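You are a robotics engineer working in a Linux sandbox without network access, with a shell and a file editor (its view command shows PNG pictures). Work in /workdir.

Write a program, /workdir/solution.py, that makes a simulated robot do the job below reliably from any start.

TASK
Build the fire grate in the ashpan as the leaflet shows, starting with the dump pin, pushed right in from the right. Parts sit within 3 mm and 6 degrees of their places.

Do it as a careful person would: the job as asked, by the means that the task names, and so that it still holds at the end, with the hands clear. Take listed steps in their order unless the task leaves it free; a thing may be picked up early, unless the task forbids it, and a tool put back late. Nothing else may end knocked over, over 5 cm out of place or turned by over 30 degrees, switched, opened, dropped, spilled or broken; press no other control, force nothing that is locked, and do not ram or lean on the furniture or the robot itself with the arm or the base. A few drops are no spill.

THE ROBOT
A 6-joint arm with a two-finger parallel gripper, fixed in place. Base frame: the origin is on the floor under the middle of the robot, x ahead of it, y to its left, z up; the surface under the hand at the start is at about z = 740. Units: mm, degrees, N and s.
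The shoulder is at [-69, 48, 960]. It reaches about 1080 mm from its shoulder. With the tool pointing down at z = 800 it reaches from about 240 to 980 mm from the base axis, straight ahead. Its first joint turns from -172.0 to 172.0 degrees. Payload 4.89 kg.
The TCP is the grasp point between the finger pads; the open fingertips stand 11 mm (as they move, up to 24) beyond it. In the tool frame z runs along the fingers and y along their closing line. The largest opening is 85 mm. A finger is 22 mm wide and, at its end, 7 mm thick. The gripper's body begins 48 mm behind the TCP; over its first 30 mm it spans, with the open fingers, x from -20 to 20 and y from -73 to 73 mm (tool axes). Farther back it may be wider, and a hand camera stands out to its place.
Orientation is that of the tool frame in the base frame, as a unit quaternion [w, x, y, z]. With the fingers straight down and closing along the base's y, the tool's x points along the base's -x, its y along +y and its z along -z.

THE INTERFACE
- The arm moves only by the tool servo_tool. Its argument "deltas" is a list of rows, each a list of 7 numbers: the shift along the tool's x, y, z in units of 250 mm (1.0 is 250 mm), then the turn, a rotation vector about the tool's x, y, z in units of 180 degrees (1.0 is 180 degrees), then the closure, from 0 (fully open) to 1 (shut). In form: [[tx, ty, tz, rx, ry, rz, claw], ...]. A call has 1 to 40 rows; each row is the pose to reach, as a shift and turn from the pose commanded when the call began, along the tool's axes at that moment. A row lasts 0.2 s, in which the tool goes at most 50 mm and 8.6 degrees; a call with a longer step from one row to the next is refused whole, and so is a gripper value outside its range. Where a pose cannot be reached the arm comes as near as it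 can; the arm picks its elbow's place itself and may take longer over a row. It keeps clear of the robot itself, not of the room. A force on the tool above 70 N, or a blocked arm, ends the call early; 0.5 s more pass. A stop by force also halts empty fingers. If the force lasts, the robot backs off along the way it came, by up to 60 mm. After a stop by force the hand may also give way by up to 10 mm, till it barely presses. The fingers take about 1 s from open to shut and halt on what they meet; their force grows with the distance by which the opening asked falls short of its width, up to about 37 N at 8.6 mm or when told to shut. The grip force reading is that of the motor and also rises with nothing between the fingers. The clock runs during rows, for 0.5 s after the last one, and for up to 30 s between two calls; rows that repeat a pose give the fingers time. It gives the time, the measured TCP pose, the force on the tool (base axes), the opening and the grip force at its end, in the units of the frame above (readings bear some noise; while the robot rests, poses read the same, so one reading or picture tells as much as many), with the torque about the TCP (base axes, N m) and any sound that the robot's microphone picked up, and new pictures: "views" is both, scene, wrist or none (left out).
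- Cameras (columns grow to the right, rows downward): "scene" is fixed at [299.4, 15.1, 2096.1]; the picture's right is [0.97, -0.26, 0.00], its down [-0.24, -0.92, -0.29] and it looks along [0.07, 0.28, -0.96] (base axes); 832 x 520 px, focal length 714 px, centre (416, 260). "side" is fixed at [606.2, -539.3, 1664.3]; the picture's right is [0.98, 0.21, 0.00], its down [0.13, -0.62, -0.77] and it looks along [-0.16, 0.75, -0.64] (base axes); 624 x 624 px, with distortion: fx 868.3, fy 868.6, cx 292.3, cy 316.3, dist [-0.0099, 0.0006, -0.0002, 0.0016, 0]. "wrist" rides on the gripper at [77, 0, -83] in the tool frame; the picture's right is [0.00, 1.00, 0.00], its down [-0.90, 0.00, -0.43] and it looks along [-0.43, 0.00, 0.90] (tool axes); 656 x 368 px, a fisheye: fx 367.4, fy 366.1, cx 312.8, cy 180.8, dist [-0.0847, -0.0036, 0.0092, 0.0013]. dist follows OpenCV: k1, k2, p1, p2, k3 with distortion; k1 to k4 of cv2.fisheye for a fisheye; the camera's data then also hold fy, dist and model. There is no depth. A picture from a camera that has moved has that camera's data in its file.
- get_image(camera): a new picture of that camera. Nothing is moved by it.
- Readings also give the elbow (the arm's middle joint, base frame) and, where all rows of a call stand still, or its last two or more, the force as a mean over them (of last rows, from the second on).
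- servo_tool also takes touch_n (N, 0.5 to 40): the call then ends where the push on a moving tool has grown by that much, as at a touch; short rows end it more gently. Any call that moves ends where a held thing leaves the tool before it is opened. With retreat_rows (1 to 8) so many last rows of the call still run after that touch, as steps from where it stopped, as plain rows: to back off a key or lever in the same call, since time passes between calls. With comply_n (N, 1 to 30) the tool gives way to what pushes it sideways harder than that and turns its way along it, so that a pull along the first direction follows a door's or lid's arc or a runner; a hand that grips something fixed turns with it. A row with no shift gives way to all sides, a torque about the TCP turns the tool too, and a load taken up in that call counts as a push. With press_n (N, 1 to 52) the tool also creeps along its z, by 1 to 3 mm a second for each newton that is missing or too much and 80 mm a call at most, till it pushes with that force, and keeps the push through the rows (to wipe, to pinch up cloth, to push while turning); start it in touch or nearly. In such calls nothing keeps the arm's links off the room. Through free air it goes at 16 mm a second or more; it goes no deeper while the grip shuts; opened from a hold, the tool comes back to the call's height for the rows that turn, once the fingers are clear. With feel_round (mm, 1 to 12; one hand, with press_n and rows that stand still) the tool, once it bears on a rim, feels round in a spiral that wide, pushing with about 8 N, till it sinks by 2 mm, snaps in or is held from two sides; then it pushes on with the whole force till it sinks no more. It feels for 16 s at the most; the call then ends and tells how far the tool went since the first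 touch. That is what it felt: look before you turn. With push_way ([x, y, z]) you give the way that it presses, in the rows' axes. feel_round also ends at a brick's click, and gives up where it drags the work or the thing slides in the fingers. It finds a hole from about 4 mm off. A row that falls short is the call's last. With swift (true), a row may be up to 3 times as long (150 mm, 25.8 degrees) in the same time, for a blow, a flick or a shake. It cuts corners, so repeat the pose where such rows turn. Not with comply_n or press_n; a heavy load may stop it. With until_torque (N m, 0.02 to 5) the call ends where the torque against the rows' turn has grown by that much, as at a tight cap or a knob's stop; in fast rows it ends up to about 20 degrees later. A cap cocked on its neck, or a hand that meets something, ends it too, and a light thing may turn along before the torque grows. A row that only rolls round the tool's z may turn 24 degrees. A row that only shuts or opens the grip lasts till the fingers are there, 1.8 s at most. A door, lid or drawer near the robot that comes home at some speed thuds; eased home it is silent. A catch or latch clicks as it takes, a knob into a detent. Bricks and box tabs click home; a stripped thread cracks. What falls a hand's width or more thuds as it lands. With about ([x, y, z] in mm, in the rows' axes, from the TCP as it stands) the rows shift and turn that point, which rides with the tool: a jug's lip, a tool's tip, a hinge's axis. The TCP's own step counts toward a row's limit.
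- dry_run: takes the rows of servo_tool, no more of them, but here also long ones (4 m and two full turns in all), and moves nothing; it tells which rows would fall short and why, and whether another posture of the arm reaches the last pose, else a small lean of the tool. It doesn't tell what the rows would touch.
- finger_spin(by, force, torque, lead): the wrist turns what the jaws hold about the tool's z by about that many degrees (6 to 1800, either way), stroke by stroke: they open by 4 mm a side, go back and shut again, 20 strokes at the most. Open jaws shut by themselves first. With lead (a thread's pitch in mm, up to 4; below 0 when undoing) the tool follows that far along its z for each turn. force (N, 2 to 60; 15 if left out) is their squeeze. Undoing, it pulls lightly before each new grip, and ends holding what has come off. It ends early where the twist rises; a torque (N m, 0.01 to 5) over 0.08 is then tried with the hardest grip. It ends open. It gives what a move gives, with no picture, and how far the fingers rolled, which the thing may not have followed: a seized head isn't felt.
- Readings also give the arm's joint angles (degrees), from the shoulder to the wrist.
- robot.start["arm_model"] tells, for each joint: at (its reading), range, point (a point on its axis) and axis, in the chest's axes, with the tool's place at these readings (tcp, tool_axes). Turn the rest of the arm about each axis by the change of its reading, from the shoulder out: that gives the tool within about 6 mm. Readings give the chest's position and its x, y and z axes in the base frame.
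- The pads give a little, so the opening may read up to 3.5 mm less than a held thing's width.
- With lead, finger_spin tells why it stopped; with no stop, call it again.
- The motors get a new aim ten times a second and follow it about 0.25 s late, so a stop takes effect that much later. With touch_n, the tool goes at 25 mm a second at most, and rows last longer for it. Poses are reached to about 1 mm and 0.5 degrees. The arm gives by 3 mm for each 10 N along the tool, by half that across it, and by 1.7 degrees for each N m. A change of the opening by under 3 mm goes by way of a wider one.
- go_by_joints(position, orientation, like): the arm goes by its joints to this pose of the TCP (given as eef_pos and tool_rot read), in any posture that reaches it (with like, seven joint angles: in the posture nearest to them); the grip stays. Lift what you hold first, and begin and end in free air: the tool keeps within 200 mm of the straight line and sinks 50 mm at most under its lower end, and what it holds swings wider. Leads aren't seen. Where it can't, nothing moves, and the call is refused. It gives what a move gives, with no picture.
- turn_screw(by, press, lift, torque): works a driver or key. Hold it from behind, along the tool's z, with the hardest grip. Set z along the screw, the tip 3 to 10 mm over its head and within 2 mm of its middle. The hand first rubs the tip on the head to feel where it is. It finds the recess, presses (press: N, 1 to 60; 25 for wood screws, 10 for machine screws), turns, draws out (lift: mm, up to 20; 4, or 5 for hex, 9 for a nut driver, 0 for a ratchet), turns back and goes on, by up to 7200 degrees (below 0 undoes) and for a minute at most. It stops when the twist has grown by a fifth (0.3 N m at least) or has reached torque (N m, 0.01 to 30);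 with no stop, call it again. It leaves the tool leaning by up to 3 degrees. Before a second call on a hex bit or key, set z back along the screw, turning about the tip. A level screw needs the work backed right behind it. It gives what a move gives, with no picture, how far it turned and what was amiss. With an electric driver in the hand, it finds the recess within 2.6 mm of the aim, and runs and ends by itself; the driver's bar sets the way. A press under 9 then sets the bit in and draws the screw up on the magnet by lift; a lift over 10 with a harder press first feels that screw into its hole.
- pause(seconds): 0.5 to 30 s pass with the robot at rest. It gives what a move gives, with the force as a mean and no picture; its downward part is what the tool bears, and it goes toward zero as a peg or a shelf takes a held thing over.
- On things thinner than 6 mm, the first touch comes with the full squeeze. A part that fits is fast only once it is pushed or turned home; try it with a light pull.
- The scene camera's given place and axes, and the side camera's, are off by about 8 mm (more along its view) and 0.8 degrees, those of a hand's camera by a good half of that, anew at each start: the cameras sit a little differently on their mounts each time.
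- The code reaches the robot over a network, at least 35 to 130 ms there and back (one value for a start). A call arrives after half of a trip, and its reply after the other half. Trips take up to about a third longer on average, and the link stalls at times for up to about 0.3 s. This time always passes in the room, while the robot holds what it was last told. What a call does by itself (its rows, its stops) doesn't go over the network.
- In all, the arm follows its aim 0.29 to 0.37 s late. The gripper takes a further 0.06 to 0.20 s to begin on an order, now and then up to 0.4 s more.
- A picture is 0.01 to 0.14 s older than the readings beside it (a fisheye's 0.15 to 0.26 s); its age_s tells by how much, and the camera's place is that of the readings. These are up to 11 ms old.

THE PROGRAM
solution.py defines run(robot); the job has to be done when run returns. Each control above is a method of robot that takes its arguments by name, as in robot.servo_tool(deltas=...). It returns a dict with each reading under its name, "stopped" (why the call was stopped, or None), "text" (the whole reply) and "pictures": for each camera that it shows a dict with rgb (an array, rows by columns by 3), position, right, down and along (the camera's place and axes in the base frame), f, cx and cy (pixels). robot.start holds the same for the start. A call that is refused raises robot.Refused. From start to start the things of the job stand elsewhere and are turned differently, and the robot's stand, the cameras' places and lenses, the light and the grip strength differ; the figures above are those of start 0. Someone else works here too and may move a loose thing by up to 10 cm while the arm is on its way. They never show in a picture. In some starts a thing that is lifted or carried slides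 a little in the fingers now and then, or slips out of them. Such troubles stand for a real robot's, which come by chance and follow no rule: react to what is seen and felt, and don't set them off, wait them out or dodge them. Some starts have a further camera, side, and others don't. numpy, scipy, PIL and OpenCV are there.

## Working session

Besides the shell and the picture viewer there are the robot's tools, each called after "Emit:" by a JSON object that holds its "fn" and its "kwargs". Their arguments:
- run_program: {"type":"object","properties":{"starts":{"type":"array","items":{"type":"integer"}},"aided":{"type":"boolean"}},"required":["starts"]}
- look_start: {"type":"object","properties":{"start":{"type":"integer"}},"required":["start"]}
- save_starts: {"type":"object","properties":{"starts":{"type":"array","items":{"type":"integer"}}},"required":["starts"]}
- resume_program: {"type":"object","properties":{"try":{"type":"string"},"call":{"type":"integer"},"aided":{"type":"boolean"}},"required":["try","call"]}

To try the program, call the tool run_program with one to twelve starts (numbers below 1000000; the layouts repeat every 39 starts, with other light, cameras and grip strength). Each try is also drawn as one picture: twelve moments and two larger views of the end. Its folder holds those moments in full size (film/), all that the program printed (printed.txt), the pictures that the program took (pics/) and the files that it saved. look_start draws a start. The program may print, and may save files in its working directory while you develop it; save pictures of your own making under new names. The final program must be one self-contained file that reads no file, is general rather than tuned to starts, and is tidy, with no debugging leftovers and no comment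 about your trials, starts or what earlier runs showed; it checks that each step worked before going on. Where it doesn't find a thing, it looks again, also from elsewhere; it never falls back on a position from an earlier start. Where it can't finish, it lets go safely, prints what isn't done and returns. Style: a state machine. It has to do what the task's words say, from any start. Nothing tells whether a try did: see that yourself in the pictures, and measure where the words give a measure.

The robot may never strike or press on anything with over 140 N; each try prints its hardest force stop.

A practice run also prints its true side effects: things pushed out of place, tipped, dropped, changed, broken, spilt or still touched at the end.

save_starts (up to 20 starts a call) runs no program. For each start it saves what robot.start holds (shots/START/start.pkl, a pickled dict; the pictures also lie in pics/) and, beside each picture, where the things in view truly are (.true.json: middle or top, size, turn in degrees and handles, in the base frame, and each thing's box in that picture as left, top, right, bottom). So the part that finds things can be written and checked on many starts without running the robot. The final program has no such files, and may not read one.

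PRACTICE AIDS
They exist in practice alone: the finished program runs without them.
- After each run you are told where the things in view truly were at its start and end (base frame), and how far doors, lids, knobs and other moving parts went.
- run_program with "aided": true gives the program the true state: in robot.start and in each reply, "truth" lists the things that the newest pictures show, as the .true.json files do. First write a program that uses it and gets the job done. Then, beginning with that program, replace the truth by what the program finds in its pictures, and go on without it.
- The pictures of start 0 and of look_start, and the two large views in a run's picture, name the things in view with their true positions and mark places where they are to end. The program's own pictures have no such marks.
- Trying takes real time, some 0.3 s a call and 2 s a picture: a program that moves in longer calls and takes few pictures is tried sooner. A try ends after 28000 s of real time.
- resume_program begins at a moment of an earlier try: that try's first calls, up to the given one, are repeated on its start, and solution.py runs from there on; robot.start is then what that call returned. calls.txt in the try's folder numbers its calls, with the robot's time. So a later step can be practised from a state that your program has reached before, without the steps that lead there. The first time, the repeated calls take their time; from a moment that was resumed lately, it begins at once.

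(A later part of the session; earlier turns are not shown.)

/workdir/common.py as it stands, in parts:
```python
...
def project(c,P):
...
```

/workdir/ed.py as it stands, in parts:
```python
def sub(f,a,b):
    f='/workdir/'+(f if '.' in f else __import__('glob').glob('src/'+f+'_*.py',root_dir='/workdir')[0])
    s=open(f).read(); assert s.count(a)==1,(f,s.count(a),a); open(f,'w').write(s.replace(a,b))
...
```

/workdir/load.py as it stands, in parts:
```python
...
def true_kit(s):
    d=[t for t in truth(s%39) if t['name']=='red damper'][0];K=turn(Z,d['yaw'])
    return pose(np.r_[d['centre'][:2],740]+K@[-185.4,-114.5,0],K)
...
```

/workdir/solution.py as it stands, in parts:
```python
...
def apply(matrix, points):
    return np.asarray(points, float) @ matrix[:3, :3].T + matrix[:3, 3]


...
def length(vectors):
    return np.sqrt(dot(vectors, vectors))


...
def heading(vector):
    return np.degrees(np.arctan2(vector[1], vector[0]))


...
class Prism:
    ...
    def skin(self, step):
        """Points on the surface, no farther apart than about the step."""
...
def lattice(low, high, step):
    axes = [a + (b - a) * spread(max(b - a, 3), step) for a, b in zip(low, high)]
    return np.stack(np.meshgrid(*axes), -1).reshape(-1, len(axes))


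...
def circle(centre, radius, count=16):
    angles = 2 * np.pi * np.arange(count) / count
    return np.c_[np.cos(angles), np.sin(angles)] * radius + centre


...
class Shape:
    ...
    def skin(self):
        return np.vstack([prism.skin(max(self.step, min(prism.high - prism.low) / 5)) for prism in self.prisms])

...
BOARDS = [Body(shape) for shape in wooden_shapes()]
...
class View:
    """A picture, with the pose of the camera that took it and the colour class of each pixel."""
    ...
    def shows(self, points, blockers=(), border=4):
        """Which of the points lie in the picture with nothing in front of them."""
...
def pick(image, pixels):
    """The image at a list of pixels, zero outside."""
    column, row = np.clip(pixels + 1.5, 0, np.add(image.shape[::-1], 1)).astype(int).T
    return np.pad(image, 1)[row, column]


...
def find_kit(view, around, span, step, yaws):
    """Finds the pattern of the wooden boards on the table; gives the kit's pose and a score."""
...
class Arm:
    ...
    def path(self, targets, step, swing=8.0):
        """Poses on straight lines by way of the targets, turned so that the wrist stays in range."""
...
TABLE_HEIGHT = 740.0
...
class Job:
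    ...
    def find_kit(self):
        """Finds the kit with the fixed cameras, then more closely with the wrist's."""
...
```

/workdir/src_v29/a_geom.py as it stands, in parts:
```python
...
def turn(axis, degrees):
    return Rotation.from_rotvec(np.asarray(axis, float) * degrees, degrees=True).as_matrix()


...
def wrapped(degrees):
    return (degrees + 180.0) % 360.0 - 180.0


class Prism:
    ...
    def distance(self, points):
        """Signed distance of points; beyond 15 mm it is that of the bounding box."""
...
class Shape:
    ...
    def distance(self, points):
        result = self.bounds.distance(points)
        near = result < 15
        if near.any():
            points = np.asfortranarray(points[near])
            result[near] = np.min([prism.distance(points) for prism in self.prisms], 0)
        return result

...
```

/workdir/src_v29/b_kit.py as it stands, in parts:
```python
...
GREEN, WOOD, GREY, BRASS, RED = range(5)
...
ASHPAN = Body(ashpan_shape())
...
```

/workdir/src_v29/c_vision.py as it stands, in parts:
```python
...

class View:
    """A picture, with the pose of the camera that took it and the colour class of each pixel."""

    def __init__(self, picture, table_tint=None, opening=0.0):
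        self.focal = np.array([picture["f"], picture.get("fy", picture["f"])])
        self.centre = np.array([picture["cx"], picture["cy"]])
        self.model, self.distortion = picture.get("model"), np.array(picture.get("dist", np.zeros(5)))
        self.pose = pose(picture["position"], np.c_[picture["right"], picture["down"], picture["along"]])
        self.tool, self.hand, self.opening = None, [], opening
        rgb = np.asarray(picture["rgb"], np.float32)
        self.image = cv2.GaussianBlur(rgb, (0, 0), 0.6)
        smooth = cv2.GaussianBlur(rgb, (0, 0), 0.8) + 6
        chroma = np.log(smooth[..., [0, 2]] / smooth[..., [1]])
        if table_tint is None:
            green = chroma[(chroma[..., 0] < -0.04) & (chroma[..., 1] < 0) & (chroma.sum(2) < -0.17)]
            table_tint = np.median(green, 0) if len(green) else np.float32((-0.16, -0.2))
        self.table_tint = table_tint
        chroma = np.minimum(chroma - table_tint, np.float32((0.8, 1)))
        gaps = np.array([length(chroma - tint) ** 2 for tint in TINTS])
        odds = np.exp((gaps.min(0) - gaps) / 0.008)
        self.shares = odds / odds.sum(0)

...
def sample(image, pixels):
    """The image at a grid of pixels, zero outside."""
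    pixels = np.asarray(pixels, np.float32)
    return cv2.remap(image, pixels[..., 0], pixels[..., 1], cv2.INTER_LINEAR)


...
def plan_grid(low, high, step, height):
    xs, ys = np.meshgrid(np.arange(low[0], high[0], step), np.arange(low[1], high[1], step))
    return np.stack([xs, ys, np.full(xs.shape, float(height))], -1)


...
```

View /workdir/runs/035_start234/film.png

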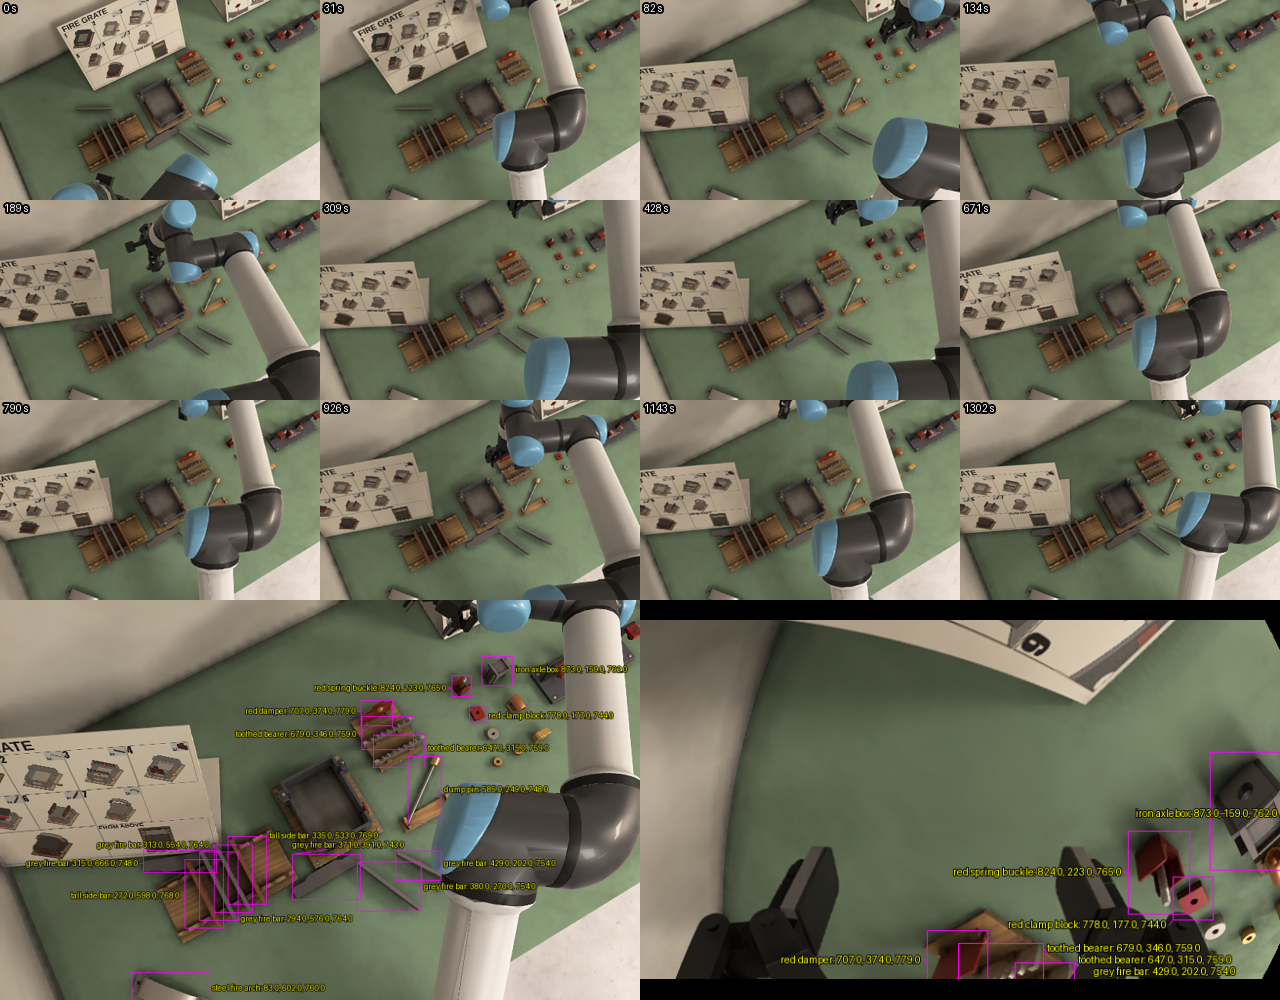

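```bash
cd /workdir && sed -n 420,593p solution.py; cat common.py | head -40; cat > t_234.py <<'EOF'
from load import *
import json
from PIL import Image
def pic(f):
    c=json.load(open(f[:-3]+'json'));c=c.get('camera',c) if isinstance(c.get('camera'),dict) else c
    return dict(c,rgb=np.array(Image.open(f).convert('RGB')))
if __name__=='__main__':
    K=true_kit(234);print(K[:3,3],heading(K[:,0]));ims=[]
    for n in ('001_scene','000_side'):
        v=View(pic(f'runs/035_start234/pics/{n}.png'));print(v.table_tint)
        t=time.time();k,sc=find_kit(v,TABLE_HEIGHT*Z,1300,7,np.arange(-180,180,4));print(n,k[:3,3],heading(k[:,0]),sc,time.time()-t)
        k2,sc=find_kit(v,K[:3,3],420,7,heading(K[:,0])+np.arange(-4,5,2));print(n,k2[:3,3],heading(k2[:,0]),sc)
        pal=np.array([(0,160,0),(220,160,60),(128,128,160),(255,255,0),(255,0,0)])
        cl=np.tensordot(v.shares,pal,(0,0)).astype(np.uint8)
        im=v.image.astype(np.uint8).copy()
        for b in BOARDS:
            for q in v.project(apply(k,b.skin[::5])): cv2.circle(im,tuple(map(int,q)),1,(255,0,255),-1)
        ims.append(np.pad(np.hstack([im,cl]),((0,0),(0,1664-2*im.shape[1]),(0,0))))
    Image.fromarray(np.vstack(ims)).save('m.png')
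EOF
python3 t_234.py; nproc
```

```text
            seen[seen] = (blocker.entry(self.pose[:3, 3], rays[seen]) - 1) * length(rays[seen]) > -1.0
        return seen


def sample(image, pixels):
    """The image at a grid of pixels, zero outside."""
    pixels = np.asarray(pixels, np.float32)
    return cv2.remap(image, pixels[..., 0], pixels[..., 1], cv2.INTER_LINEAR)


def pick(image, pixels):
    """The image at a list of pixels, zero outside."""
    column, row = np.clip(pixels + 1.5, 0, np.add(image.shape[::-1], 1)).astype(int).T
    return np.pad(image, 1)[row, column]


def outline(body, eye):
    """The body's edges as seen from a place: points, tangents, outward normals, colours.

    The colour is that inside a silhouette edge, and zero at an edge between two visible faces.
    """
    (edges, colours), eye = body.shape.edges, apply(inverse(body.pose), eye)
    point, tangent, first, second = edges.transpose(1, 0, 2)
    ray = unit(eye - point)
    a, b = dot(first, ray), dot(second, ray)
    silhouette = a * b < 0
    keep = silhouette | ((np.minimum(a, b) > 0.15) & (dot(first, second) < 0.7))
    keep &= length(np.cross(ray, tangent)) > 0.3
    if body.shape is PIN:
        keep &= silhouette & (colours == BRASS)
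    rotation = body.pose[:3, :3].T
    return (apply(body.pose, point[keep]), tangent[keep] @ rotation, (first + second)[keep] @ rotation,
            (colours * silhouette)[keep])


@dataclass
class Matches:
    """Edge points, with the way across each edge in pixels per mm and the picture's edge along it."""
    points: np.ndarray
    across: np.ndarray
    offset: np.ndarray
    weight: np.ndarray
    silhouette: np.ndarray

    def slopes(self, frame):
        """How the offsets change with a twist along the axes of a frame."""
        rotation = frame[:3, :3]
        lever = np.cross(self.points - frame[:3, 3], self.across)
        return np.hstack([self.across @ rotation, np.radians(lever @ rotation)])


NO_MATCHES = Matches(np.zeros((0, 3)), np.zeros((0, 3)), np.zeros(0), np.zeros(0), np.zeros(0, bool))


def match_edges(view, body, blockers, reach):
    """Looks for each visible edge of the body within so many pixels of where it should be."""
    eye = view.pose[:3, 3]
    points, tangents, outward, colours = outline(body, eye)
    seen = view.shows(points, [body, *blockers], 4 + reach)
    if reach > 4:
        seen &= colours > 0
    points, tangents, outward, colours = points[seen], tangents[seen], outward[seen], colours[seen]
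    if not len(points):
        return NO_MATCHES
    across = unit(np.cross(points - eye, tangents))
    across *= np.where(dot(across, outward) < 0, -1, 1)[:, None]
    pixel_size = length(points - eye)[:, None] / view.focal[0]
    pixels = view.project(points)
    out = view.project(points + across * pixel_size) - pixels
    along = unit(view.project(points + tangents) - pixels)
    steps = np.arange(-np.ceil(reach) - 2.5, np.ceil(reach) + 2.6, 0.5)
    grid = pixels[:, None] + out[:, None] * steps[:, None]
    profile = np.mean([sample(view.image, grid + k * along[:, None]) for k in (-2, -1, 0, 1, 2)], 0)
    slope = length(profile[:, 2:] - profile[:, :-2]) / np.sqrt(profile[:, 1:-1].mean(2) + 20)
    before, peak, after = slope[:, 3:-5], slope[:, 4:-4], slope[:, 5:-3]
    steps = steps[5:-5]
    score = ((peak > before) & (peak >= after) & (peak > 0.35)) * np.minimum(peak, 2.5) ** 0.5
    score = score * np.exp(-(steps / reach) ** 2)
    silhouette = colours > 0
    for colour in np.unique(colours[silhouette]):
        rows = colours == colour
        share = np.mean([sample(view.shares[colour], grid[rows] + k * along[rows, None]) for k in (-2, 0, 2)], 0)
        score[rows] *= (0.02 + share[:, 1:-9]) * (1.15 - share[:, 10:])
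    best = np.arange(len(points)), score.argmax(1)
    refined = 0.25 * (before[best] - after[best]) / (before[best] - 2 * peak[best] + after[best] - 1e-9)
    weight = np.minimum(score[best] * np.exp((steps[best[1]] / reach) ** 2), 1)
    return Matches(points, across / pixel_size, steps[best[1]] + np.clip(refined, -0.5, 0.5), weight, silhouette)


def match_shaft(view, pin, blockers, reach):
    """Looks for the middle of the pin's shaft, whose sides mirror the table."""
    eye, axis = view.pose[:3, 3], pin.pose[:3, 0]
    points = apply(pin.pose, np.outer(np.arange(-123, -3, 1.5), X))
    points = points[view.shows(points + 3.2 * unit(eye - points), [pin, *blockers], 12)]
    if not len(points):
        return NO_MATCHES
    pixel_size = length(points - eye)[:, None] / view.focal[0]
    across, pixels = unit(np.cross(points - eye, axis)), view.project(points)
    out = view.project(points + across * pixel_size) - pixels
    steps = (3 / pixel_size + reach + 1) * np.linspace(-1, 1, 41)
    grey = sample(view.shares[GREY], pixels[:, None] + out[:, None] * steps[..., None])
    width = grey.sum(1) * (steps[:, 1] - steps[:, 0]) * pixel_size[:, 0]
    weight = np.clip(np.minimum(width - 1, 9 - width) / 2, 0, 1)
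    offset = dot(grey, steps) / (grey.sum(1) + 1e-6)
    return Matches(points, across / pixel_size, offset, weight, width < 9)


def robust_step(slopes, offset, weight, reach, gap, slack):
    """The step that best explains the offsets, given that the prior guess lies at the gap."""
    step, noise = np.zeros(slopes.shape[1]), 1.0 + 0.3 * reach
    for width in reach * np.array([1.5, 1, 0.7, 0.5, 0.5, 0.5]):
        trust = weight / (1 + ((offset - slopes @ step) / width) ** 2) ** 2 / noise ** 2
        weighted = slopes.T * trust
        step = np.linalg.solve(weighted @ slopes + np.diag(slack ** -2.0), weighted @ offset + gap / slack ** 2)
    return step


def joined(matches):
    return Matches(*(np.concatenate(column) for column in zip(*(vars(m).values() for m in matches))))


def fit(body, views, blockers, slack, reaches=(7, 5, 3, 2, 1.5)):
    """Moves the body onto its edges in the views; gives the share of its outline that fits.

    The slack tells how far off the body may be along and about its own axes.
    """
    guess, slack = body.pose, np.array(slack, float)
    matchers = [match_edges] + [match_shaft] * (body.shape is PIN)
    for reach in reaches:
        found = joined([match(view, body, blockers, reach) for view in views for match in matchers])
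        slopes = found.slopes(body.pose)
        step = robust_step(slopes, found.offset, found.weight, reach, twist_between(body.pose, guess), slack)
        body.pose = twisted(body.pose, step)
    close = (abs(found.offset - slopes @ step) < 1.0) * np.minimum(found.weight / 0.12, 1)
    return close[found.silhouette].sum() / max(found.silhouette.sum(), 25)


def calibrate(views, kit, mount, reaches):
    """Fits the kit's pose and the wrist camera's mount to the fixtures in the views."""
    slack = np.array([30, 30, 0.001, 0.001, 0.001, 5, 8, 8, 16, 1, 1, 1])
    for reach in reaches:
        slopes, matches = [], []
        for view in views:
            view.place(inverse(kit) @ view.tool, mount)
            for body in BOARDS + [ASHPAN] * (reach < 8):
                matches.append(match_edges(view, body, [ASHPAN] * (body is not ASHPAN), reach))
                slopes.append(np.hstack([matches[-1].slopes(pose()), -matches[-1].slopes(view.pose)]))
        found, slopes = joined(matches), np.vstack(slopes)
        step = robust_step(slopes, found.offset, found.weight, reach, np.zeros(12), slack)
        kit, mount = twisted(kit, step[:6]), twisted(mount, step[6:])
    for view in views:
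        view.place(inverse(kit) @ view.tool, mount)
    return kit, mount, np.average(abs(found.offset - slopes @ step) < 0.7, weights=found.weight + 1e-9)


def plan_grid(low, high, step, height):
    xs, ys = np.meshgrid(np.arange(low[0], high[0], step), np.arange(low[1], high[1], step))
    return np.stack([xs, ys, np.full(xs.shape, float(height))], -1)


def match_plan(plan, grid, pattern, reach, yaws):
    """The pose at which a pattern, a function of points, fits a plan best, and its score."""
    step, best = grid[0, 1, 0] - grid[0, 0, 0], (pose(), 0.0)
    half = step * round(reach / step)
    points = plan_grid((-half, -half), (half + 1, half + 1), step, 0)
    for yaw in yaws:
        template = pattern(points.reshape(-1, 3) @ turn(Z, yaw)).reshape(points.shape[:2])
        scores = cv2.filter2D(plan, -1, template.astype(np.float32), borderType=cv2.BORDER_CONSTANT)
        _, score, _, (column, row) = cv2.minMaxLoc(scores)
        if score > best[1]:
            best = pose(grid[row, column], turn(Z, yaw)), score
    return best


import json,glob,pickle,numpy as np,cv2
def truth(s):
    seen={}
    for f in glob.glob(f'/workdir/shots/{s}/pics/*.true.json'):
        for t in json.load(open(f))['things']:
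            seen[(t['name'],tuple(t['centre']))]=t
    return list(seen.values())
def start(s): return pickle.load(open(f'/workdir/shots/{s}/start.pkl','rb'))
def project(c,P):
    P=np.asarray(P,float)-c['position']
    x=P@np.asarray(c['right']);y=P@np.asarray(c['down']);z=P@np.asarray(c['along'])
    fy=c.get('fy',c['f'])
    if c.get('model')=='fisheye':
        r=np.hypot(x,y);th=np.arctan2(r,z);k=c['dist'];t2=th*th
        td=th*(1+t2*(k[0]+t2*(k[1]+t2*(k[2]+t2*k[3]))));s=td/np.maximum(r,1e-9)
        return np.stack([c['f']*x*s+c['cx'],fy*y*s+c['cy']],-1)
    x=x/z;y=y/z
    if 'dist' in c:
        k1,k2,p1,p2,k3=c['dist'];r2=x*x+y*y;g=1+r2*(k1+r2*(k2+r2*k3))
        x,y=x*g+2*p1*x*y+p2*(r2+2*x*x),y*g+p1*(r2+2*y*y)+2*p2*x*y
    return np.stack([c['f']*x+c['cx'],fy*y+c['cy']],-1)
def ortho(c,o,yaw,xr,yr,z,res=1.0):
    a=np.radians(yaw);ex=np.array([np.cos(a),np.sin(a),0]);ey=np.array([-np.sin(a),np.cos(a),0])
    X,Y=np.meshgrid(np.arange(xr[0],xr[1],res),np.arange(yr[1],yr[0],-res))
    P=np.array([o[0],o[1],z])+X[...,None]*ex+Y[...,None]*ey
    uv=project(c,P).astype(np.float32)
    return cv2.remap(c['rgb'],uv[...,0],uv[...,1],cv2.INTER_CUBIC)
def montage(ims,cols,name,scale=1):
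    ims=[cv2.resize(i,None,fx=scale,fy=scale,interpolation=cv2.INTER_CUBIC) for i in ims]
    h=max(i.shape[0] for i in ims);w=max(i.shape[1] for i in ims)
    ims=[np.pad(i,((0,h-i.shape[0]),(0,w-i.shape[1]),(0,0))) for i in ims]
    while len(ims)%cols: ims.append(ims[0]*0)
    cv2.imwrite(name,np.vstack([np.hstack(ims[k:k+cols]) for k in range(0,len(ims),cols)])[...,::-1])
def ld(f): return pickle.load(open(f,'rb'))
[494.94 424.13 740.  ] -45.00000000000001
[-0.05 -0.13]
001_scene [849. 380. 740.] -59.99999999999999 0.5969462394714355 0.5765788555145264
001_scene [900.94 396.13 740.  ] -45.00000000000001 0.4799007177352905
[-0.08 -0.26]
000_side [492. 408. 740.] -43.99999999999999 0.6324962973594666 0.5955891609191895
000_side [494.94 410.13 740.  ] -45.00000000000001 0.6699783802032471
2
```

View /workdir/m.png

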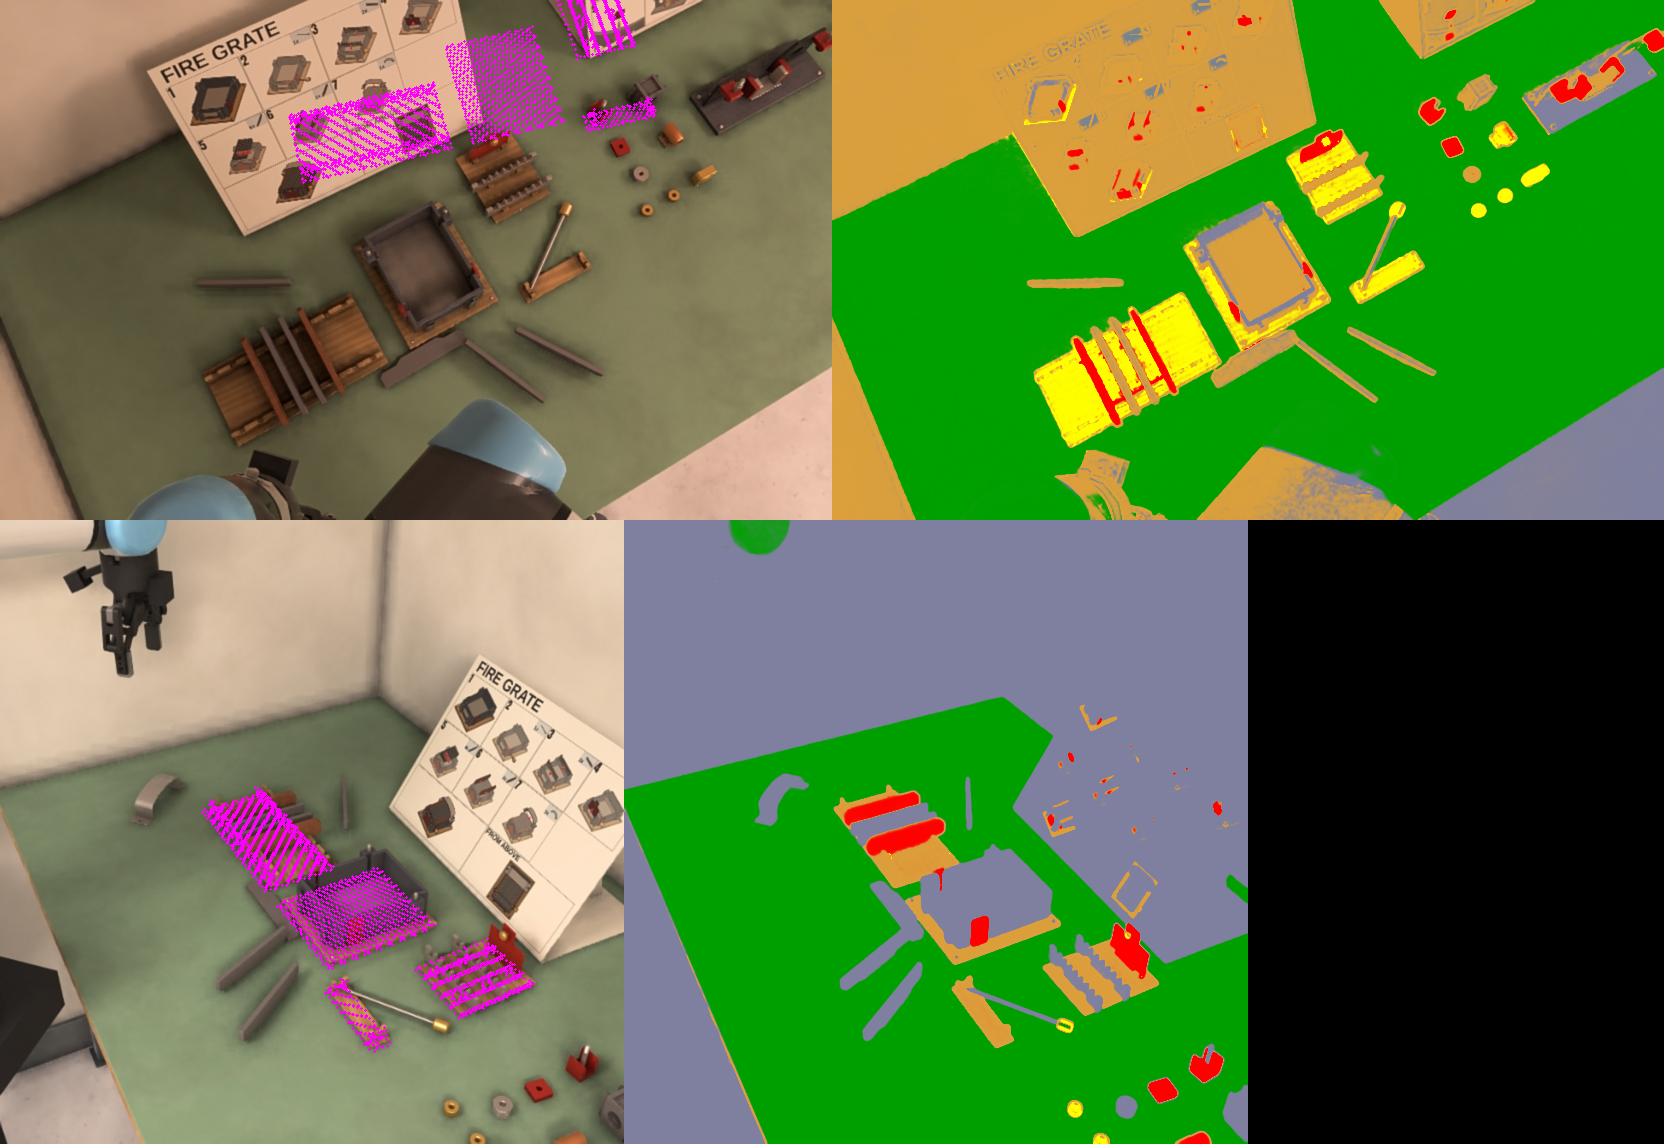

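```bash
cd /workdir && grep -n "table_tint" solution.py; grep -n "def look" -A14 solution.py; ls shots | wc -l; ls shots | sort -n | tr '\n' ' '; cat > t_tint.py <<'EOF'
from t_234 import *
def items():
    seen=set()
    for d in sorted(glob.glob('shots/*'))+sorted(glob.glob('runs/*start*')):
        s=int(d.split('start')[1]) if 'start' in d else int(d.split('/')[1])
        if s in seen: continue
        fs=[f for f in glob.glob(d+'/pics/000_s*.png')]
        if not fs: continue
        if 'runs' in d and open(d+'/calls.txt').readline().split()[3] not in('get_image',): continue
        seen.add(s)
        for f in fs: yield s,f
if __name__=='__main__':
    rows=[]
    for s,f in items():
        v=View(pic(f));K=true_kit(s)
        g=apply(K,lattice(np.array([-500,-350.]),np.array([400,150.]),12)@np.eye(3)[:2]);g=g[v.shows(g)]
        rgb=np.asarray(pic(f)['rgb'],np.float32);sm=cv2.GaussianBlur(rgb,(0,0),.8)+6;ch=np.log(sm[...,[0,2]]/sm[...,[1]])
        px=v.project(g);c=np.c_[pick(ch[...,0],px),pick(ch[...,1],px)];c=c[c.sum(1)<np.percentile(c.sum(1),60)];c=c[c[:,0]<np.percentile(c[:,0],90)]
        true=np.median(c,0);rows.append((s,f,true,v.table_tint))
    pickle.dump(rows,open('tints.pkl','wb'))
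    T=np.array([r[2] for r in rows]);print(len(rows),T.min(0),T.max(0),T.mean(0),T.std(0))
    for r in sorted(rows,key=lambda r:-length(r[2]-r[3]))[:10]: print(r)
EOF
time python3 t_tint.py
```

```text
378:    def __init__(self, picture, table_tint=None, opening=0.0):
388:        if table_tint is None:
390:            table_tint = np.median(green, 0) if len(green) else np.float32((-0.16, -0.2))
391:        self.table_tint = table_tint
392:        chroma = np.minimum(chroma - table_tint, np.float32((0.8, 1)))
977:        self.table_tint = None
1115:        view = View(picture, self.table_tint, self.opening)
1116:        self.table_tint = view.table_tint
1112:    def look(self):
1113-        """A picture from the wrist; the tool's rotation is the mean of its two readings."""
1114-        picture = self.robot.get_image(camera="wrist")["pictures"]["wrist"]
1115-        view = View(picture, self.table_tint, self.opening)
1116-        self.table_tint = view.table_tint
1117-        view.tool = twisted(self.reading, twist_between(self.reading, view.pose @ inverse(MOUNT))
1118-                            * (0, 0, 0, 0.5, 0.5, 0.5))
1119-        view.place(inverse(self.kit) @ view.tool, self.mount)
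1120-        return view
1121-
1122-    def viewpoint(self, eye, target, azimuth):
1123-        """The tool's pose that aims the camera from the eye at the target."""
1124-        camera = upright(azimuth) @ self.mount[:3, :3]
1125-        swing = Rotation.align_vectors(np.subtract(target, eye), camera[:, 2])[0].as_matrix()
1126-        return pose(eye, swing @ camera) @ inverse(self.mount)
43
0 1 2 3 4 5 6 7 8 9 10 11 12 13 14 15 16 17 18 19 20 21 22 23 24 25 26 27 28 29 30 31 32 33 34 35 36 37 38 84 85 91 106 268 [-0.33 -0.33] [ 0.04 -0.12] [-0.16 -0.21] [0.04 0.04]
(234, 'runs/035_start234/pics/000_scene.png', array([ 0.04, -0.33], dtype=float32), array([-0.05, -0.12], dtype=float32))
(24, 'shots/24/pics/000_side.png', array([-0.02, -0.32], dtype=float32), array([-0.04, -0.32], dtype=float32))
(54, 'runs/022_start54/pics/000_side.png', array([-0.19, -0.19], dtype=float32), array([-0.19, -0.18], dtype=float32))
(230, 'runs/034_start230/pics/000_side.png', array([-0.16, -0.23], dtype=float32), array([-0.15, -0.23], dtype=float32))
(37, 'shots/37/pics/000_side.png', array([-0.17, -0.28], dtype=float32), array([-0.16, -0.28], dtype=float32))
(227, 'runs/034_start227/pics/000_scene.png', array([-0.13, -0.22], dtype=float32), array([-0.13, -0.22], dtype=float32))
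(72, 'runs/021_start72/pics/000_scene.png', array([-0.13, -0.21], dtype=float32), array([-0.12, -0.21], dtype=float32))
(34, 'shots/34/pics/000_side.png', array([-0.17, -0.2 ], dtype=float32), array([-0.17, -0.19], dtype=float32))
(9, 'shots/9/pics/000_scene.png', array([-0.21, -0.18], dtype=float32), array([-0.2 , -0.18], dtype=float32))
(214, 'runs/030_start214/pics/000_scene.png', array([-0.24, -0.16], dtype=float32), array([-0.23, -0.16], dtype=float32))
real	0m11.201s
user	0m10.403s
sys	0m0.332s
```

Emit:
{"fn": "save_starts", "kwargs": {"starts": [300,301,302,303,304,305,306,307,308,309,310,311,312,313,314,315,316,317,318,319]}}

```text
shots/300: start.pkl, pics/000_scene.true.json, pics/000_wrist.true.json, pics/000_side.true.json
shots/301: start.pkl, pics/000_scene.true.json, pics/000_wrist.true.json, pics/000_side.true.json
shots/302: start.pkl, pics/000_scene.true.json, pics/000_wrist.true.json, pics/000_side.true.json
shots/303: start.pkl, pics/000_scene.true.json, pics/000_wrist.true.json, pics/000_side.true.json
shots/304: start.pkl, pics/000_scene.true.json, pics/000_wrist.true.json, pics/000_side.true.json
shots/305: start.pkl, pics/000_scene.true.json, pics/000_wrist.true.json, pics/000_side.true.json
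shots/306: start.pkl, pics/000_scene.true.json, pics/000_wrist.true.json, pics/000_side.true.json
shots/307: start.pkl, pics/000_scene.true.json, pics/000_wrist.true.json, pics/000_side.true.json
shots/308: start.pkl, pics/000_scene.true.json, pics/000_wrist.true.json, pics/000_side.true.json
shots/309: start.pkl, pics/000_scene.true.json, pics/000_wrist.true.json, pics/000_side.true.json
shots/310: start.pkl, pics/000_scene.true.json, pics/000_wrist.true.json, pics/000_side.true.json
shots/311: start.pkl, pics/000_scene.true.json, pics/000_wrist.true.json, pics/000_side.true.json
shots/312: start.pkl, pics/000_scene.true.json, pics/000_wrist.true.json, pics/000_side.true.json
shots/313: start.pkl, pics/000_scene.true.json, pics/000_wrist.true.json, pics/000_side.true.json
shots/314: start.pkl, pics/000_scene.true.json, pics/000_wrist.true.json, pics/000_side.true.json
shots/315: start.pkl, pics/000_scene.true.json, pics/000_wrist.true.json, pics/000_side.true.json
shots/316: start.pkl, pics/000_scene.true.json, pics/000_wrist.true.json, pics/000_side.true.json
shots/317: start.pkl, pics/000_scene.true.json, pics/000_wrist.true.json, pics/000_side.true.json
shots/318: start.pkl, pics/000_scene.true.json, pics/000_wrist.true.json, pics/000_side.true.json
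shots/319: start.pkl, pics/000_scene.true.json, pics/000_wrist.true.json, pics/000_side.true.json
```

```bash
cd /workdir && cp -r src src_v34 && cat ed.py && sed -n 965,1112p solution.py; cat > t_kit.py <<'EOF'
from t_tint import *
def tint_of_table(chroma):
    """The commonest of the greenish tints; a camera's colour cast shifts them all alike."""
    chroma = chroma[::2, ::2].reshape(-1, 2)
    greenness = 1 / (1 + np.exp(np.clip(chroma.sum(1) + 0.2, -1, 1) / 0.04))
    counts, reds, blues = np.histogram2d(*chroma.T, 100, [(-1, 1)] * 2, weights=greenness)
    _, _, _, (blue, red) = cv2.minMaxLoc(cv2.GaussianBlur(counts, (0, 0), 1.5))
    return np.median(chroma[length(chroma - (reds[red] + 0.01, blues[blue] + 0.01)) < 0.12], 0)
def chroma_of(p):
    sm=cv2.GaussianBlur(np.asarray(p['rgb'],np.float32),(0,0),.8)+6;return np.log(sm[...,[0,2]]/sm[...,[1]])
if __name__=='__main__':
    rows=ld('tints.pkl');T=np.array([r[2] for r in rows]);print('sum',np.percentile(T.sum(1),[0,1,50,99,100]))
    e=[(length(tint_of_table(chroma_of(pic(f)))-t),f) for s,f,t,old in rows];print(sorted(e)[-4:])
    e=[]
    for d in sorted(glob.glob('runs/02[2-9]*')+glob.glob('runs/03*')):
        fs=sorted(glob.glob(d+'/pics/*_wrist.png'),key=lambda f:int(os.path.basename(f).split('_')[0]))[1:2]
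        for f in fs:
            p=pic(f);t=tint_of_table(chroma_of(p));e.append((length(t-View(p).table_tint),t,f))
    e.sort(key=lambda r:r[0]);print(len(e),e[-4:]);T=np.array([r[1] for r in e]);print(T.min(0),T.max(0))
EOF
time python3 t_kit.py
```

```text
def sub(f,a,b):
    f='/workdir/'+(f if '.' in f else __import__('glob').glob('src/'+f+'_*.py',root_dir='/workdir')[0])
    s=open(f).read(); assert s.count(a)==1,(f,s.count(a),a); open(f,'w').write(s.replace(a,b))
def between(f,a,b,new):
    f='/workdir/'+(f if '.' in f else __import__('glob').glob('src/'+f+'_*.py',root_dir='/workdir')[0])
    s=open(f).read(); assert s.count(a)==1,(f,s.count(a),a); i=s.index(a); j=s.index(b,i+1) if b else len(s); open(f,'w').write(s[:i]+new+s[j:])
def upright(azimuth):
    """The rotation of a tool that points down, with its camera on the side of the azimuth."""
    return turn(Z, azimuth) @ turn(X, 180)


class Arm:
    """The robot's arm, moved and read in the kit's frame."""

    def __init__(self, robot):
        self.robot, self.model = robot, robot.start["arm_model"]
        self.chest = pose(robot.start["chest position"], np.transpose(robot.start["chest axes"]))
        self.kit, self.mount, self.closure = pose(), MOUNT, 0.0
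        self.table_tint = None
        self.read(robot.start)
        self.command = self.reading

    def read(self, reply):
        rotation = Rotation.from_quat(np.roll(reply["tool_rot"], -1)).as_matrix()
        self.reading, self.joints = pose(reply["eef_pos"], rotation), np.array(reply["joint angles"])
        self.opening, self.text = reply["opening"], reply["text"]
        return reply["stopped"]

    @property
    def tool(self):
        return inverse(self.kit) @ self.reading

    @property
    def aim(self):
        return inverse(self.kit) @ self.command

    def forward(self, joints):
        """The tool's pose, and a point and the axis of each joint, at these joint angles."""
        frame, points, axes = inverse(self.kit) @ self.chest, [], []
        turns = np.array(self.model["axis"]) * (joints - self.model["at"])[:, None]
        rotations = Rotation.from_rotvec(turns, degrees=True).as_matrix()
        for point, axis, rotation in zip(self.model["point"], self.model["axis"], rotations):
            points.append(apply(frame, point))
            axes.append(frame[:3, :3] @ axis)
            frame = frame @ pose(point - rotation @ point, rotation)
        tool = frame @ pose(self.model["tcp"], np.transpose(self.model["tool_axes"]))
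        return tool, np.array(points), np.array(axes)

    def solve(self, target, margin=5.0):
        """Joint angles for a pose in the present posture, or None if it is out of reach."""
        joints = self.joints.copy()
        for _ in range(40):
            tool, points, axes = self.forward(joints)
            gap = twist_between(tool, target)
            if length(gap) < 0.01:
                low, high = np.transpose(self.model["range"])
                inside = (joints > low + margin) & (joints < high - margin) | (low == high)
                return joints if inside.all() and (margin < 0 or joints[3] > 22) else None
            slopes = np.hstack([np.radians(np.cross(axes, tool[:3, 3] - points)) @ tool[:3, :3],
                                axes @ tool[:3, :3]])
            step = np.linalg.lstsq(slopes.T, gap, rcond=1e-6)[0]
            joints += step * min(1, 20 / max(abs(step[:-1]).max(), 1e-9))
            joints[-1] = wrapped(joints[-1])
        return None

    def effort(self, target, joints=None):
        """How far the joints have to turn for a pose; infinite if the arm may not go there."""
        solution = self.solve(target)
        if solution is None or ROOM.distance(self.forward(solution)[1][4:6]).min() < 75:
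            return np.inf
        return abs(solution - (self.joints if joints is None else joints)).max()

    def path(self, targets, step, swing=8.0):
        """Poses on straight lines by way of the targets, turned so that the wrist stays in range."""
        poses = []
        for start, end in zip([self.aim, *targets], targets):
            first, last = self.solve(start, -10), self.solve(end, -10)
            if first is None or last is None:
                raise Setback("a pose is out of reach")
            gap, change = end[:3, 3] - start[:3, 3], last - first
            turning = max(length(twist_between(start, end)[3:]), abs(change[-1] - change[0]) - 45)
            for count in itertools.count(int(max(length(gap) / step, turning / swing)) + 1):
                line = [pose(start[:3, 3] + share * gap, self.forward(first + share * change)[0][:3, :3])
                        for share in np.arange(1, count) / count] + [end]
                if all(length(twist_between(a, b)[3:]) < swing + 0.3 for a, b in zip([start, *line], line)):
                    break
            poses += line
        return poses

    def rows(self, poses):
        """The poses as rows; a turn beyond 180 degrees keeps its direction."""
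        twists = [np.zeros(6)]
        for target in poses:
            twist = twist_between(self.aim, target)
            if length(twist[3:] - twists[-1][3:]) > 180:
                twist[3:] -= 360 * unit(twist[3:])
            twists.append(twist)
        return [[*(twist / (250, 250, 250, 180, 180, 180)).tolist(), self.closure] for twist in twists[1:]]

    def reaches(self, *targets, ask=True):
        """Whether the arm can go by way of the poses, by its model and, if asked, by a dry run."""
        if any(self.effort(target) == np.inf for target in targets):
            return False
        if not ask:
            return True
        paths = (self.path(targets, 45 * coarse, 8 * coarse) for coarse in itertools.count(1, 0.5))
        rows = self.rows(next(poses for poses in paths if len(poses) <= 40))
        return "every row is in reach" in self.robot.dry_run(deltas=rows)["text"]

    def send(self, poses, **options):
        """Runs the poses as the rows of one call; tells whether something stopped it."""
        start, end = self.aim, poses[-1]
        stopped = self.read(self.robot.servo_tool(deltas=self.rows(poses), views="none", **options))
        if "out of reach" in self.text and length(twist_between(end, self.tool)) > 5:
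            self.command = self.reading
            raise Setback("the arm fell short")
        if stopped and options:
            along = unit(end[:3, 3] - start[:3, 3])
            end = shifted(start, along * dot(along, self.tool[:3, 3] - start[:3, 3]))
        self.command = self.reading if stopped and not options else self.kit @ end
        return bool(stopped)

    def move(self, *targets, step=45.0):
        """Goes through free air by way of the poses; what is left over corrects the next move."""
        poses = self.path(targets, step) + [targets[-1]]
        while poses:
            count = next((k for k, target in enumerate(poses[:40])
                          if length(twist_between(self.aim, target)[3:]) > 170), 40)
            if self.send(poses[:count]):
                raise Setback("the part has slipped out" if "left the tool" in self.text else "the hand met something")
            poses = poses[count:]
        self.command = twisted(self.command, 0.5 * twist_between(self.command, self.reading))

    def settle(self, target):
        """Goes to a pose nearby, as exactly as the servo's own steps allow."""
        for _ in range(5):
            gap = twist_between(target, self.tool)
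            if length(gap[:2]) < 0.65 and abs(gap[2]) < 0.8 and abs(gap[3:]).max() < 0.36:
                return
            self.move(target, step=15)

    def feel(self, shift, force, step=3.0):
        """Goes by the shift until the push has grown by the force; tells whether it has."""
        count = min(int(length(shift) / step) + 1, 39)
        return self.send([shifted(self.aim, shift * min(k / count, 1)) for k in range(1, count + 2)], touch_n=force)

    def aim_fingers(self, opening):
        self.closure = float(np.interp(opening, OPENINGS, CLOSURES))

    def set_fingers(self, opening):
        self.aim_fingers(opening)
        self.send([self.aim] * 2)

    def look(self):
sum [-0.48 -0.44 -0.37 -0.3  -0.29]
[(np.float32(0.007239705), 'shots/37/pics/000_side.png'), (np.float32(0.0074022007), 'runs/034_start227/pics/000_scene.png'), (np.float32(0.009399792), 'runs/034_start230/pics/000_side.png'), (np.float32(0.013870768), 'runs/022_start54/pics/000_side.png')]
77 [(np.float32(0.0004254647), array([-0.09, -0.26], dtype=float32), 'runs/035_start234/pics/005_wrist.png'), (np.float32(0.00043424615), array([-0.09, -0.24], dtype=float32), 'runs/035_start244/pics/005_wrist.png'), (np.float32(0.00046609418), array([-0.09, -0.27], dtype=float32), 'runs/030_start213/pics/005_wrist.png'), (np.float32(0.000551821), array([-0.09, -0.22], dtype=float32), 'runs/034_start222/pics/005_wrist.png')]
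[-0.26 -0.27] [-0.09 -0.1 ]
real	0m9.023s
user	0m7.639s
sys	0m1.164s
```

```bash
cd /workdir && python3 - <<'EOF'
from ed import *
import glob
print(glob.glob('src/*'))
sub('c','''            green = chroma[(chroma[..., 0] < -0.04) & (chroma[..., 1] < 0) & (chroma.sum(2) < -0.17)]
            table_tint = np.median(green, 0) if len(green) else np.float32((-0.16, -0.2))
        self.table_tint = table_tint
''','''            table_tint = tint_of_table(chroma[::2, ::2].reshape(-1, 2))
        self.table_tint = table_tint
''')
sub('c','''class View:
''','''def tint_of_table(chroma):
    """The commonest of the greenish tints, whether the picture's cast is warm or cool."""
    greenness = 1 / (1 + np.exp((np.clip(chroma.sum(1), -1, 1) + 0.2) / 0.04))
    counts, reds, blues = np.histogram2d(*chroma.T, 100, [(-1, 1)] * 2, weights=greenness)
    _, _, _, (blue, red) = cv2.minMaxLoc(cv2.GaussianBlur(counts, (0, 0), 1.5))
    return np.median(chroma[length(chroma - (reds[red] + 0.01, blues[blue] + 0.01)) < 0.12], 0)


class View:
''')
EOF
cat > t_kit2.py <<'EOF'
from t_tint import *
def parts_(points):
    gap = np.min([board.distance(points + 3 * Z) for board in BOARDS], 0)
    wooden = (gap < 0) & (ASHPAN.distance(points + 10 * Z) > 0)
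    return wooden, ~wooden & (gap < 14)
step=7;half=step*round(385/step);pts=plan_grid((-half,-half),(half+1,half+1),step,0)
YAWS=np.arange(-180,180,4);TM={}
for y in YAWS:
    w,r=parts_(pts.reshape(-1,3)@turn(Z,y));TM[y]=((w/w.sum()-r/r.sum()).reshape(pts.shape[:2]).astype(np.float32))
grid=plan_grid((-1300,-1300),(1300,1300),7,748)
def scores(v,K):
    wood=sample(cv2.GaussianBlur(v.shares[WOOD]+v.shares[RED],(0,0),1),v.project(grid));d=length(grid[...,:2]-K[:2,3]);t=f=0;e=None
    for y in YAWS:
        sc=cv2.filter2D(wood,-1,TM[y],borderType=cv2.BORDER_CONSTANT);ok=(d<50)&(abs(wrapped(y-heading(K[:,0])))<9)
        if ok.any() and sc[ok].max()>t: t=sc[ok].max();e=(d[ok][sc[ok].argmax()],wrapped(y-heading(K[:,0])))
        far=(d>80)|(abs(wrapped(y-heading(K[:,0])))>20);f=max(f,sc[far].max())
    return t,f,e
if __name__=='__main__':
    cv2.setNumThreads(1)
    I=[(s,f) for s,f in items() if s>=222 or s<39][int(sys.argv[1])::2];out=[]
    for s,f in I: out.append((s,f.split('_')[-1],*scores(View(pic(f)),true_kit(s))))
    if sys.argv[1]=='0': print('bad tint',scores(View(pic('runs/035_start234/pics/001_scene.png'),np.float32((-.05,-.125))),true_kit(234)))
    pickle.dump(out,open(f'kit{sys.argv[1]}.pkl','wb'))
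EOF
time (OMP_NUM_THREADS=1 python3 t_kit2.py 0 & OMP_NUM_THREADS=1 python3 t_kit2.py 1; wait); python3 - <<'EOF'
import pickle,numpy as np
o=sum((pickle.load(open(f'/workdir/kit{k}.pkl','rb')) for k in (0,1)),[])
for cam in ('scene.png','side.png'):
    r=[x for x in o if x[1]==cam];t=np.array([x[2] for x in r]);f=np.array([x[3] for x in r])
    print(cam,len(r),'true',np.percentile(t,[0,2,10,50,100]).round(2),'false',np.percentile(f,[0,50,90,100]).round(2),'err',np.max([abs(np.array(x[4])) for x in r],0))
    print([(x[0],round(float(x[2]),2),round(float(x[3]),2)) for x in sorted(r,key=lambda x:x[2]-x[3])[:6]])
print([x for x in o if x[0]==234])
EOF
```

```text
['src/g_job.py', 'src/a_geom.py', 'src/b_kit.py', 'src/c_vision.py', 'src/d_find.py', 'src/e_arm.py', 'src/f_plan.py']
bad tint (0, np.float32(0.43543813), None)
scene.png 83 true [0.45 0.59 0.63 0.7  0.78] false [0.3  0.45 0.48 0.5 ] err [33.34435204  3.        ]
[(229, 0.59, 0.46), (236, 0.45, 0.3), (1, 0.67, 0.5), (27, 0.65, 0.47), (235, 0.68, 0.5), (19, 0.62, 0.43)]
side.png 83 true [0.47 0.5  0.54 0.62 0.72] false [0.29 0.42 0.46 0.47] err [25.53448648  2.        ]
[(12, 0.5, 0.38), (22, 0.47, 0.34), (1, 0.58, 0.45), (3, 0.56, 0.42), (301, 0.53, 0.38), (223, 0.54, 0.39)]
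[(234, 'scene.png', np.float32(0.7080797), np.float32(0.423994), (np.float64(9.99609651583456), np.float64(1.0))), (234, 'side.png', np.float32(0.5402789), np.float32(0.3628115), (np.float64(16.39931721352473), np.float64(1.0)))]
real	0m33.194s
user	1m2.940s
sys	0m1.355s
```

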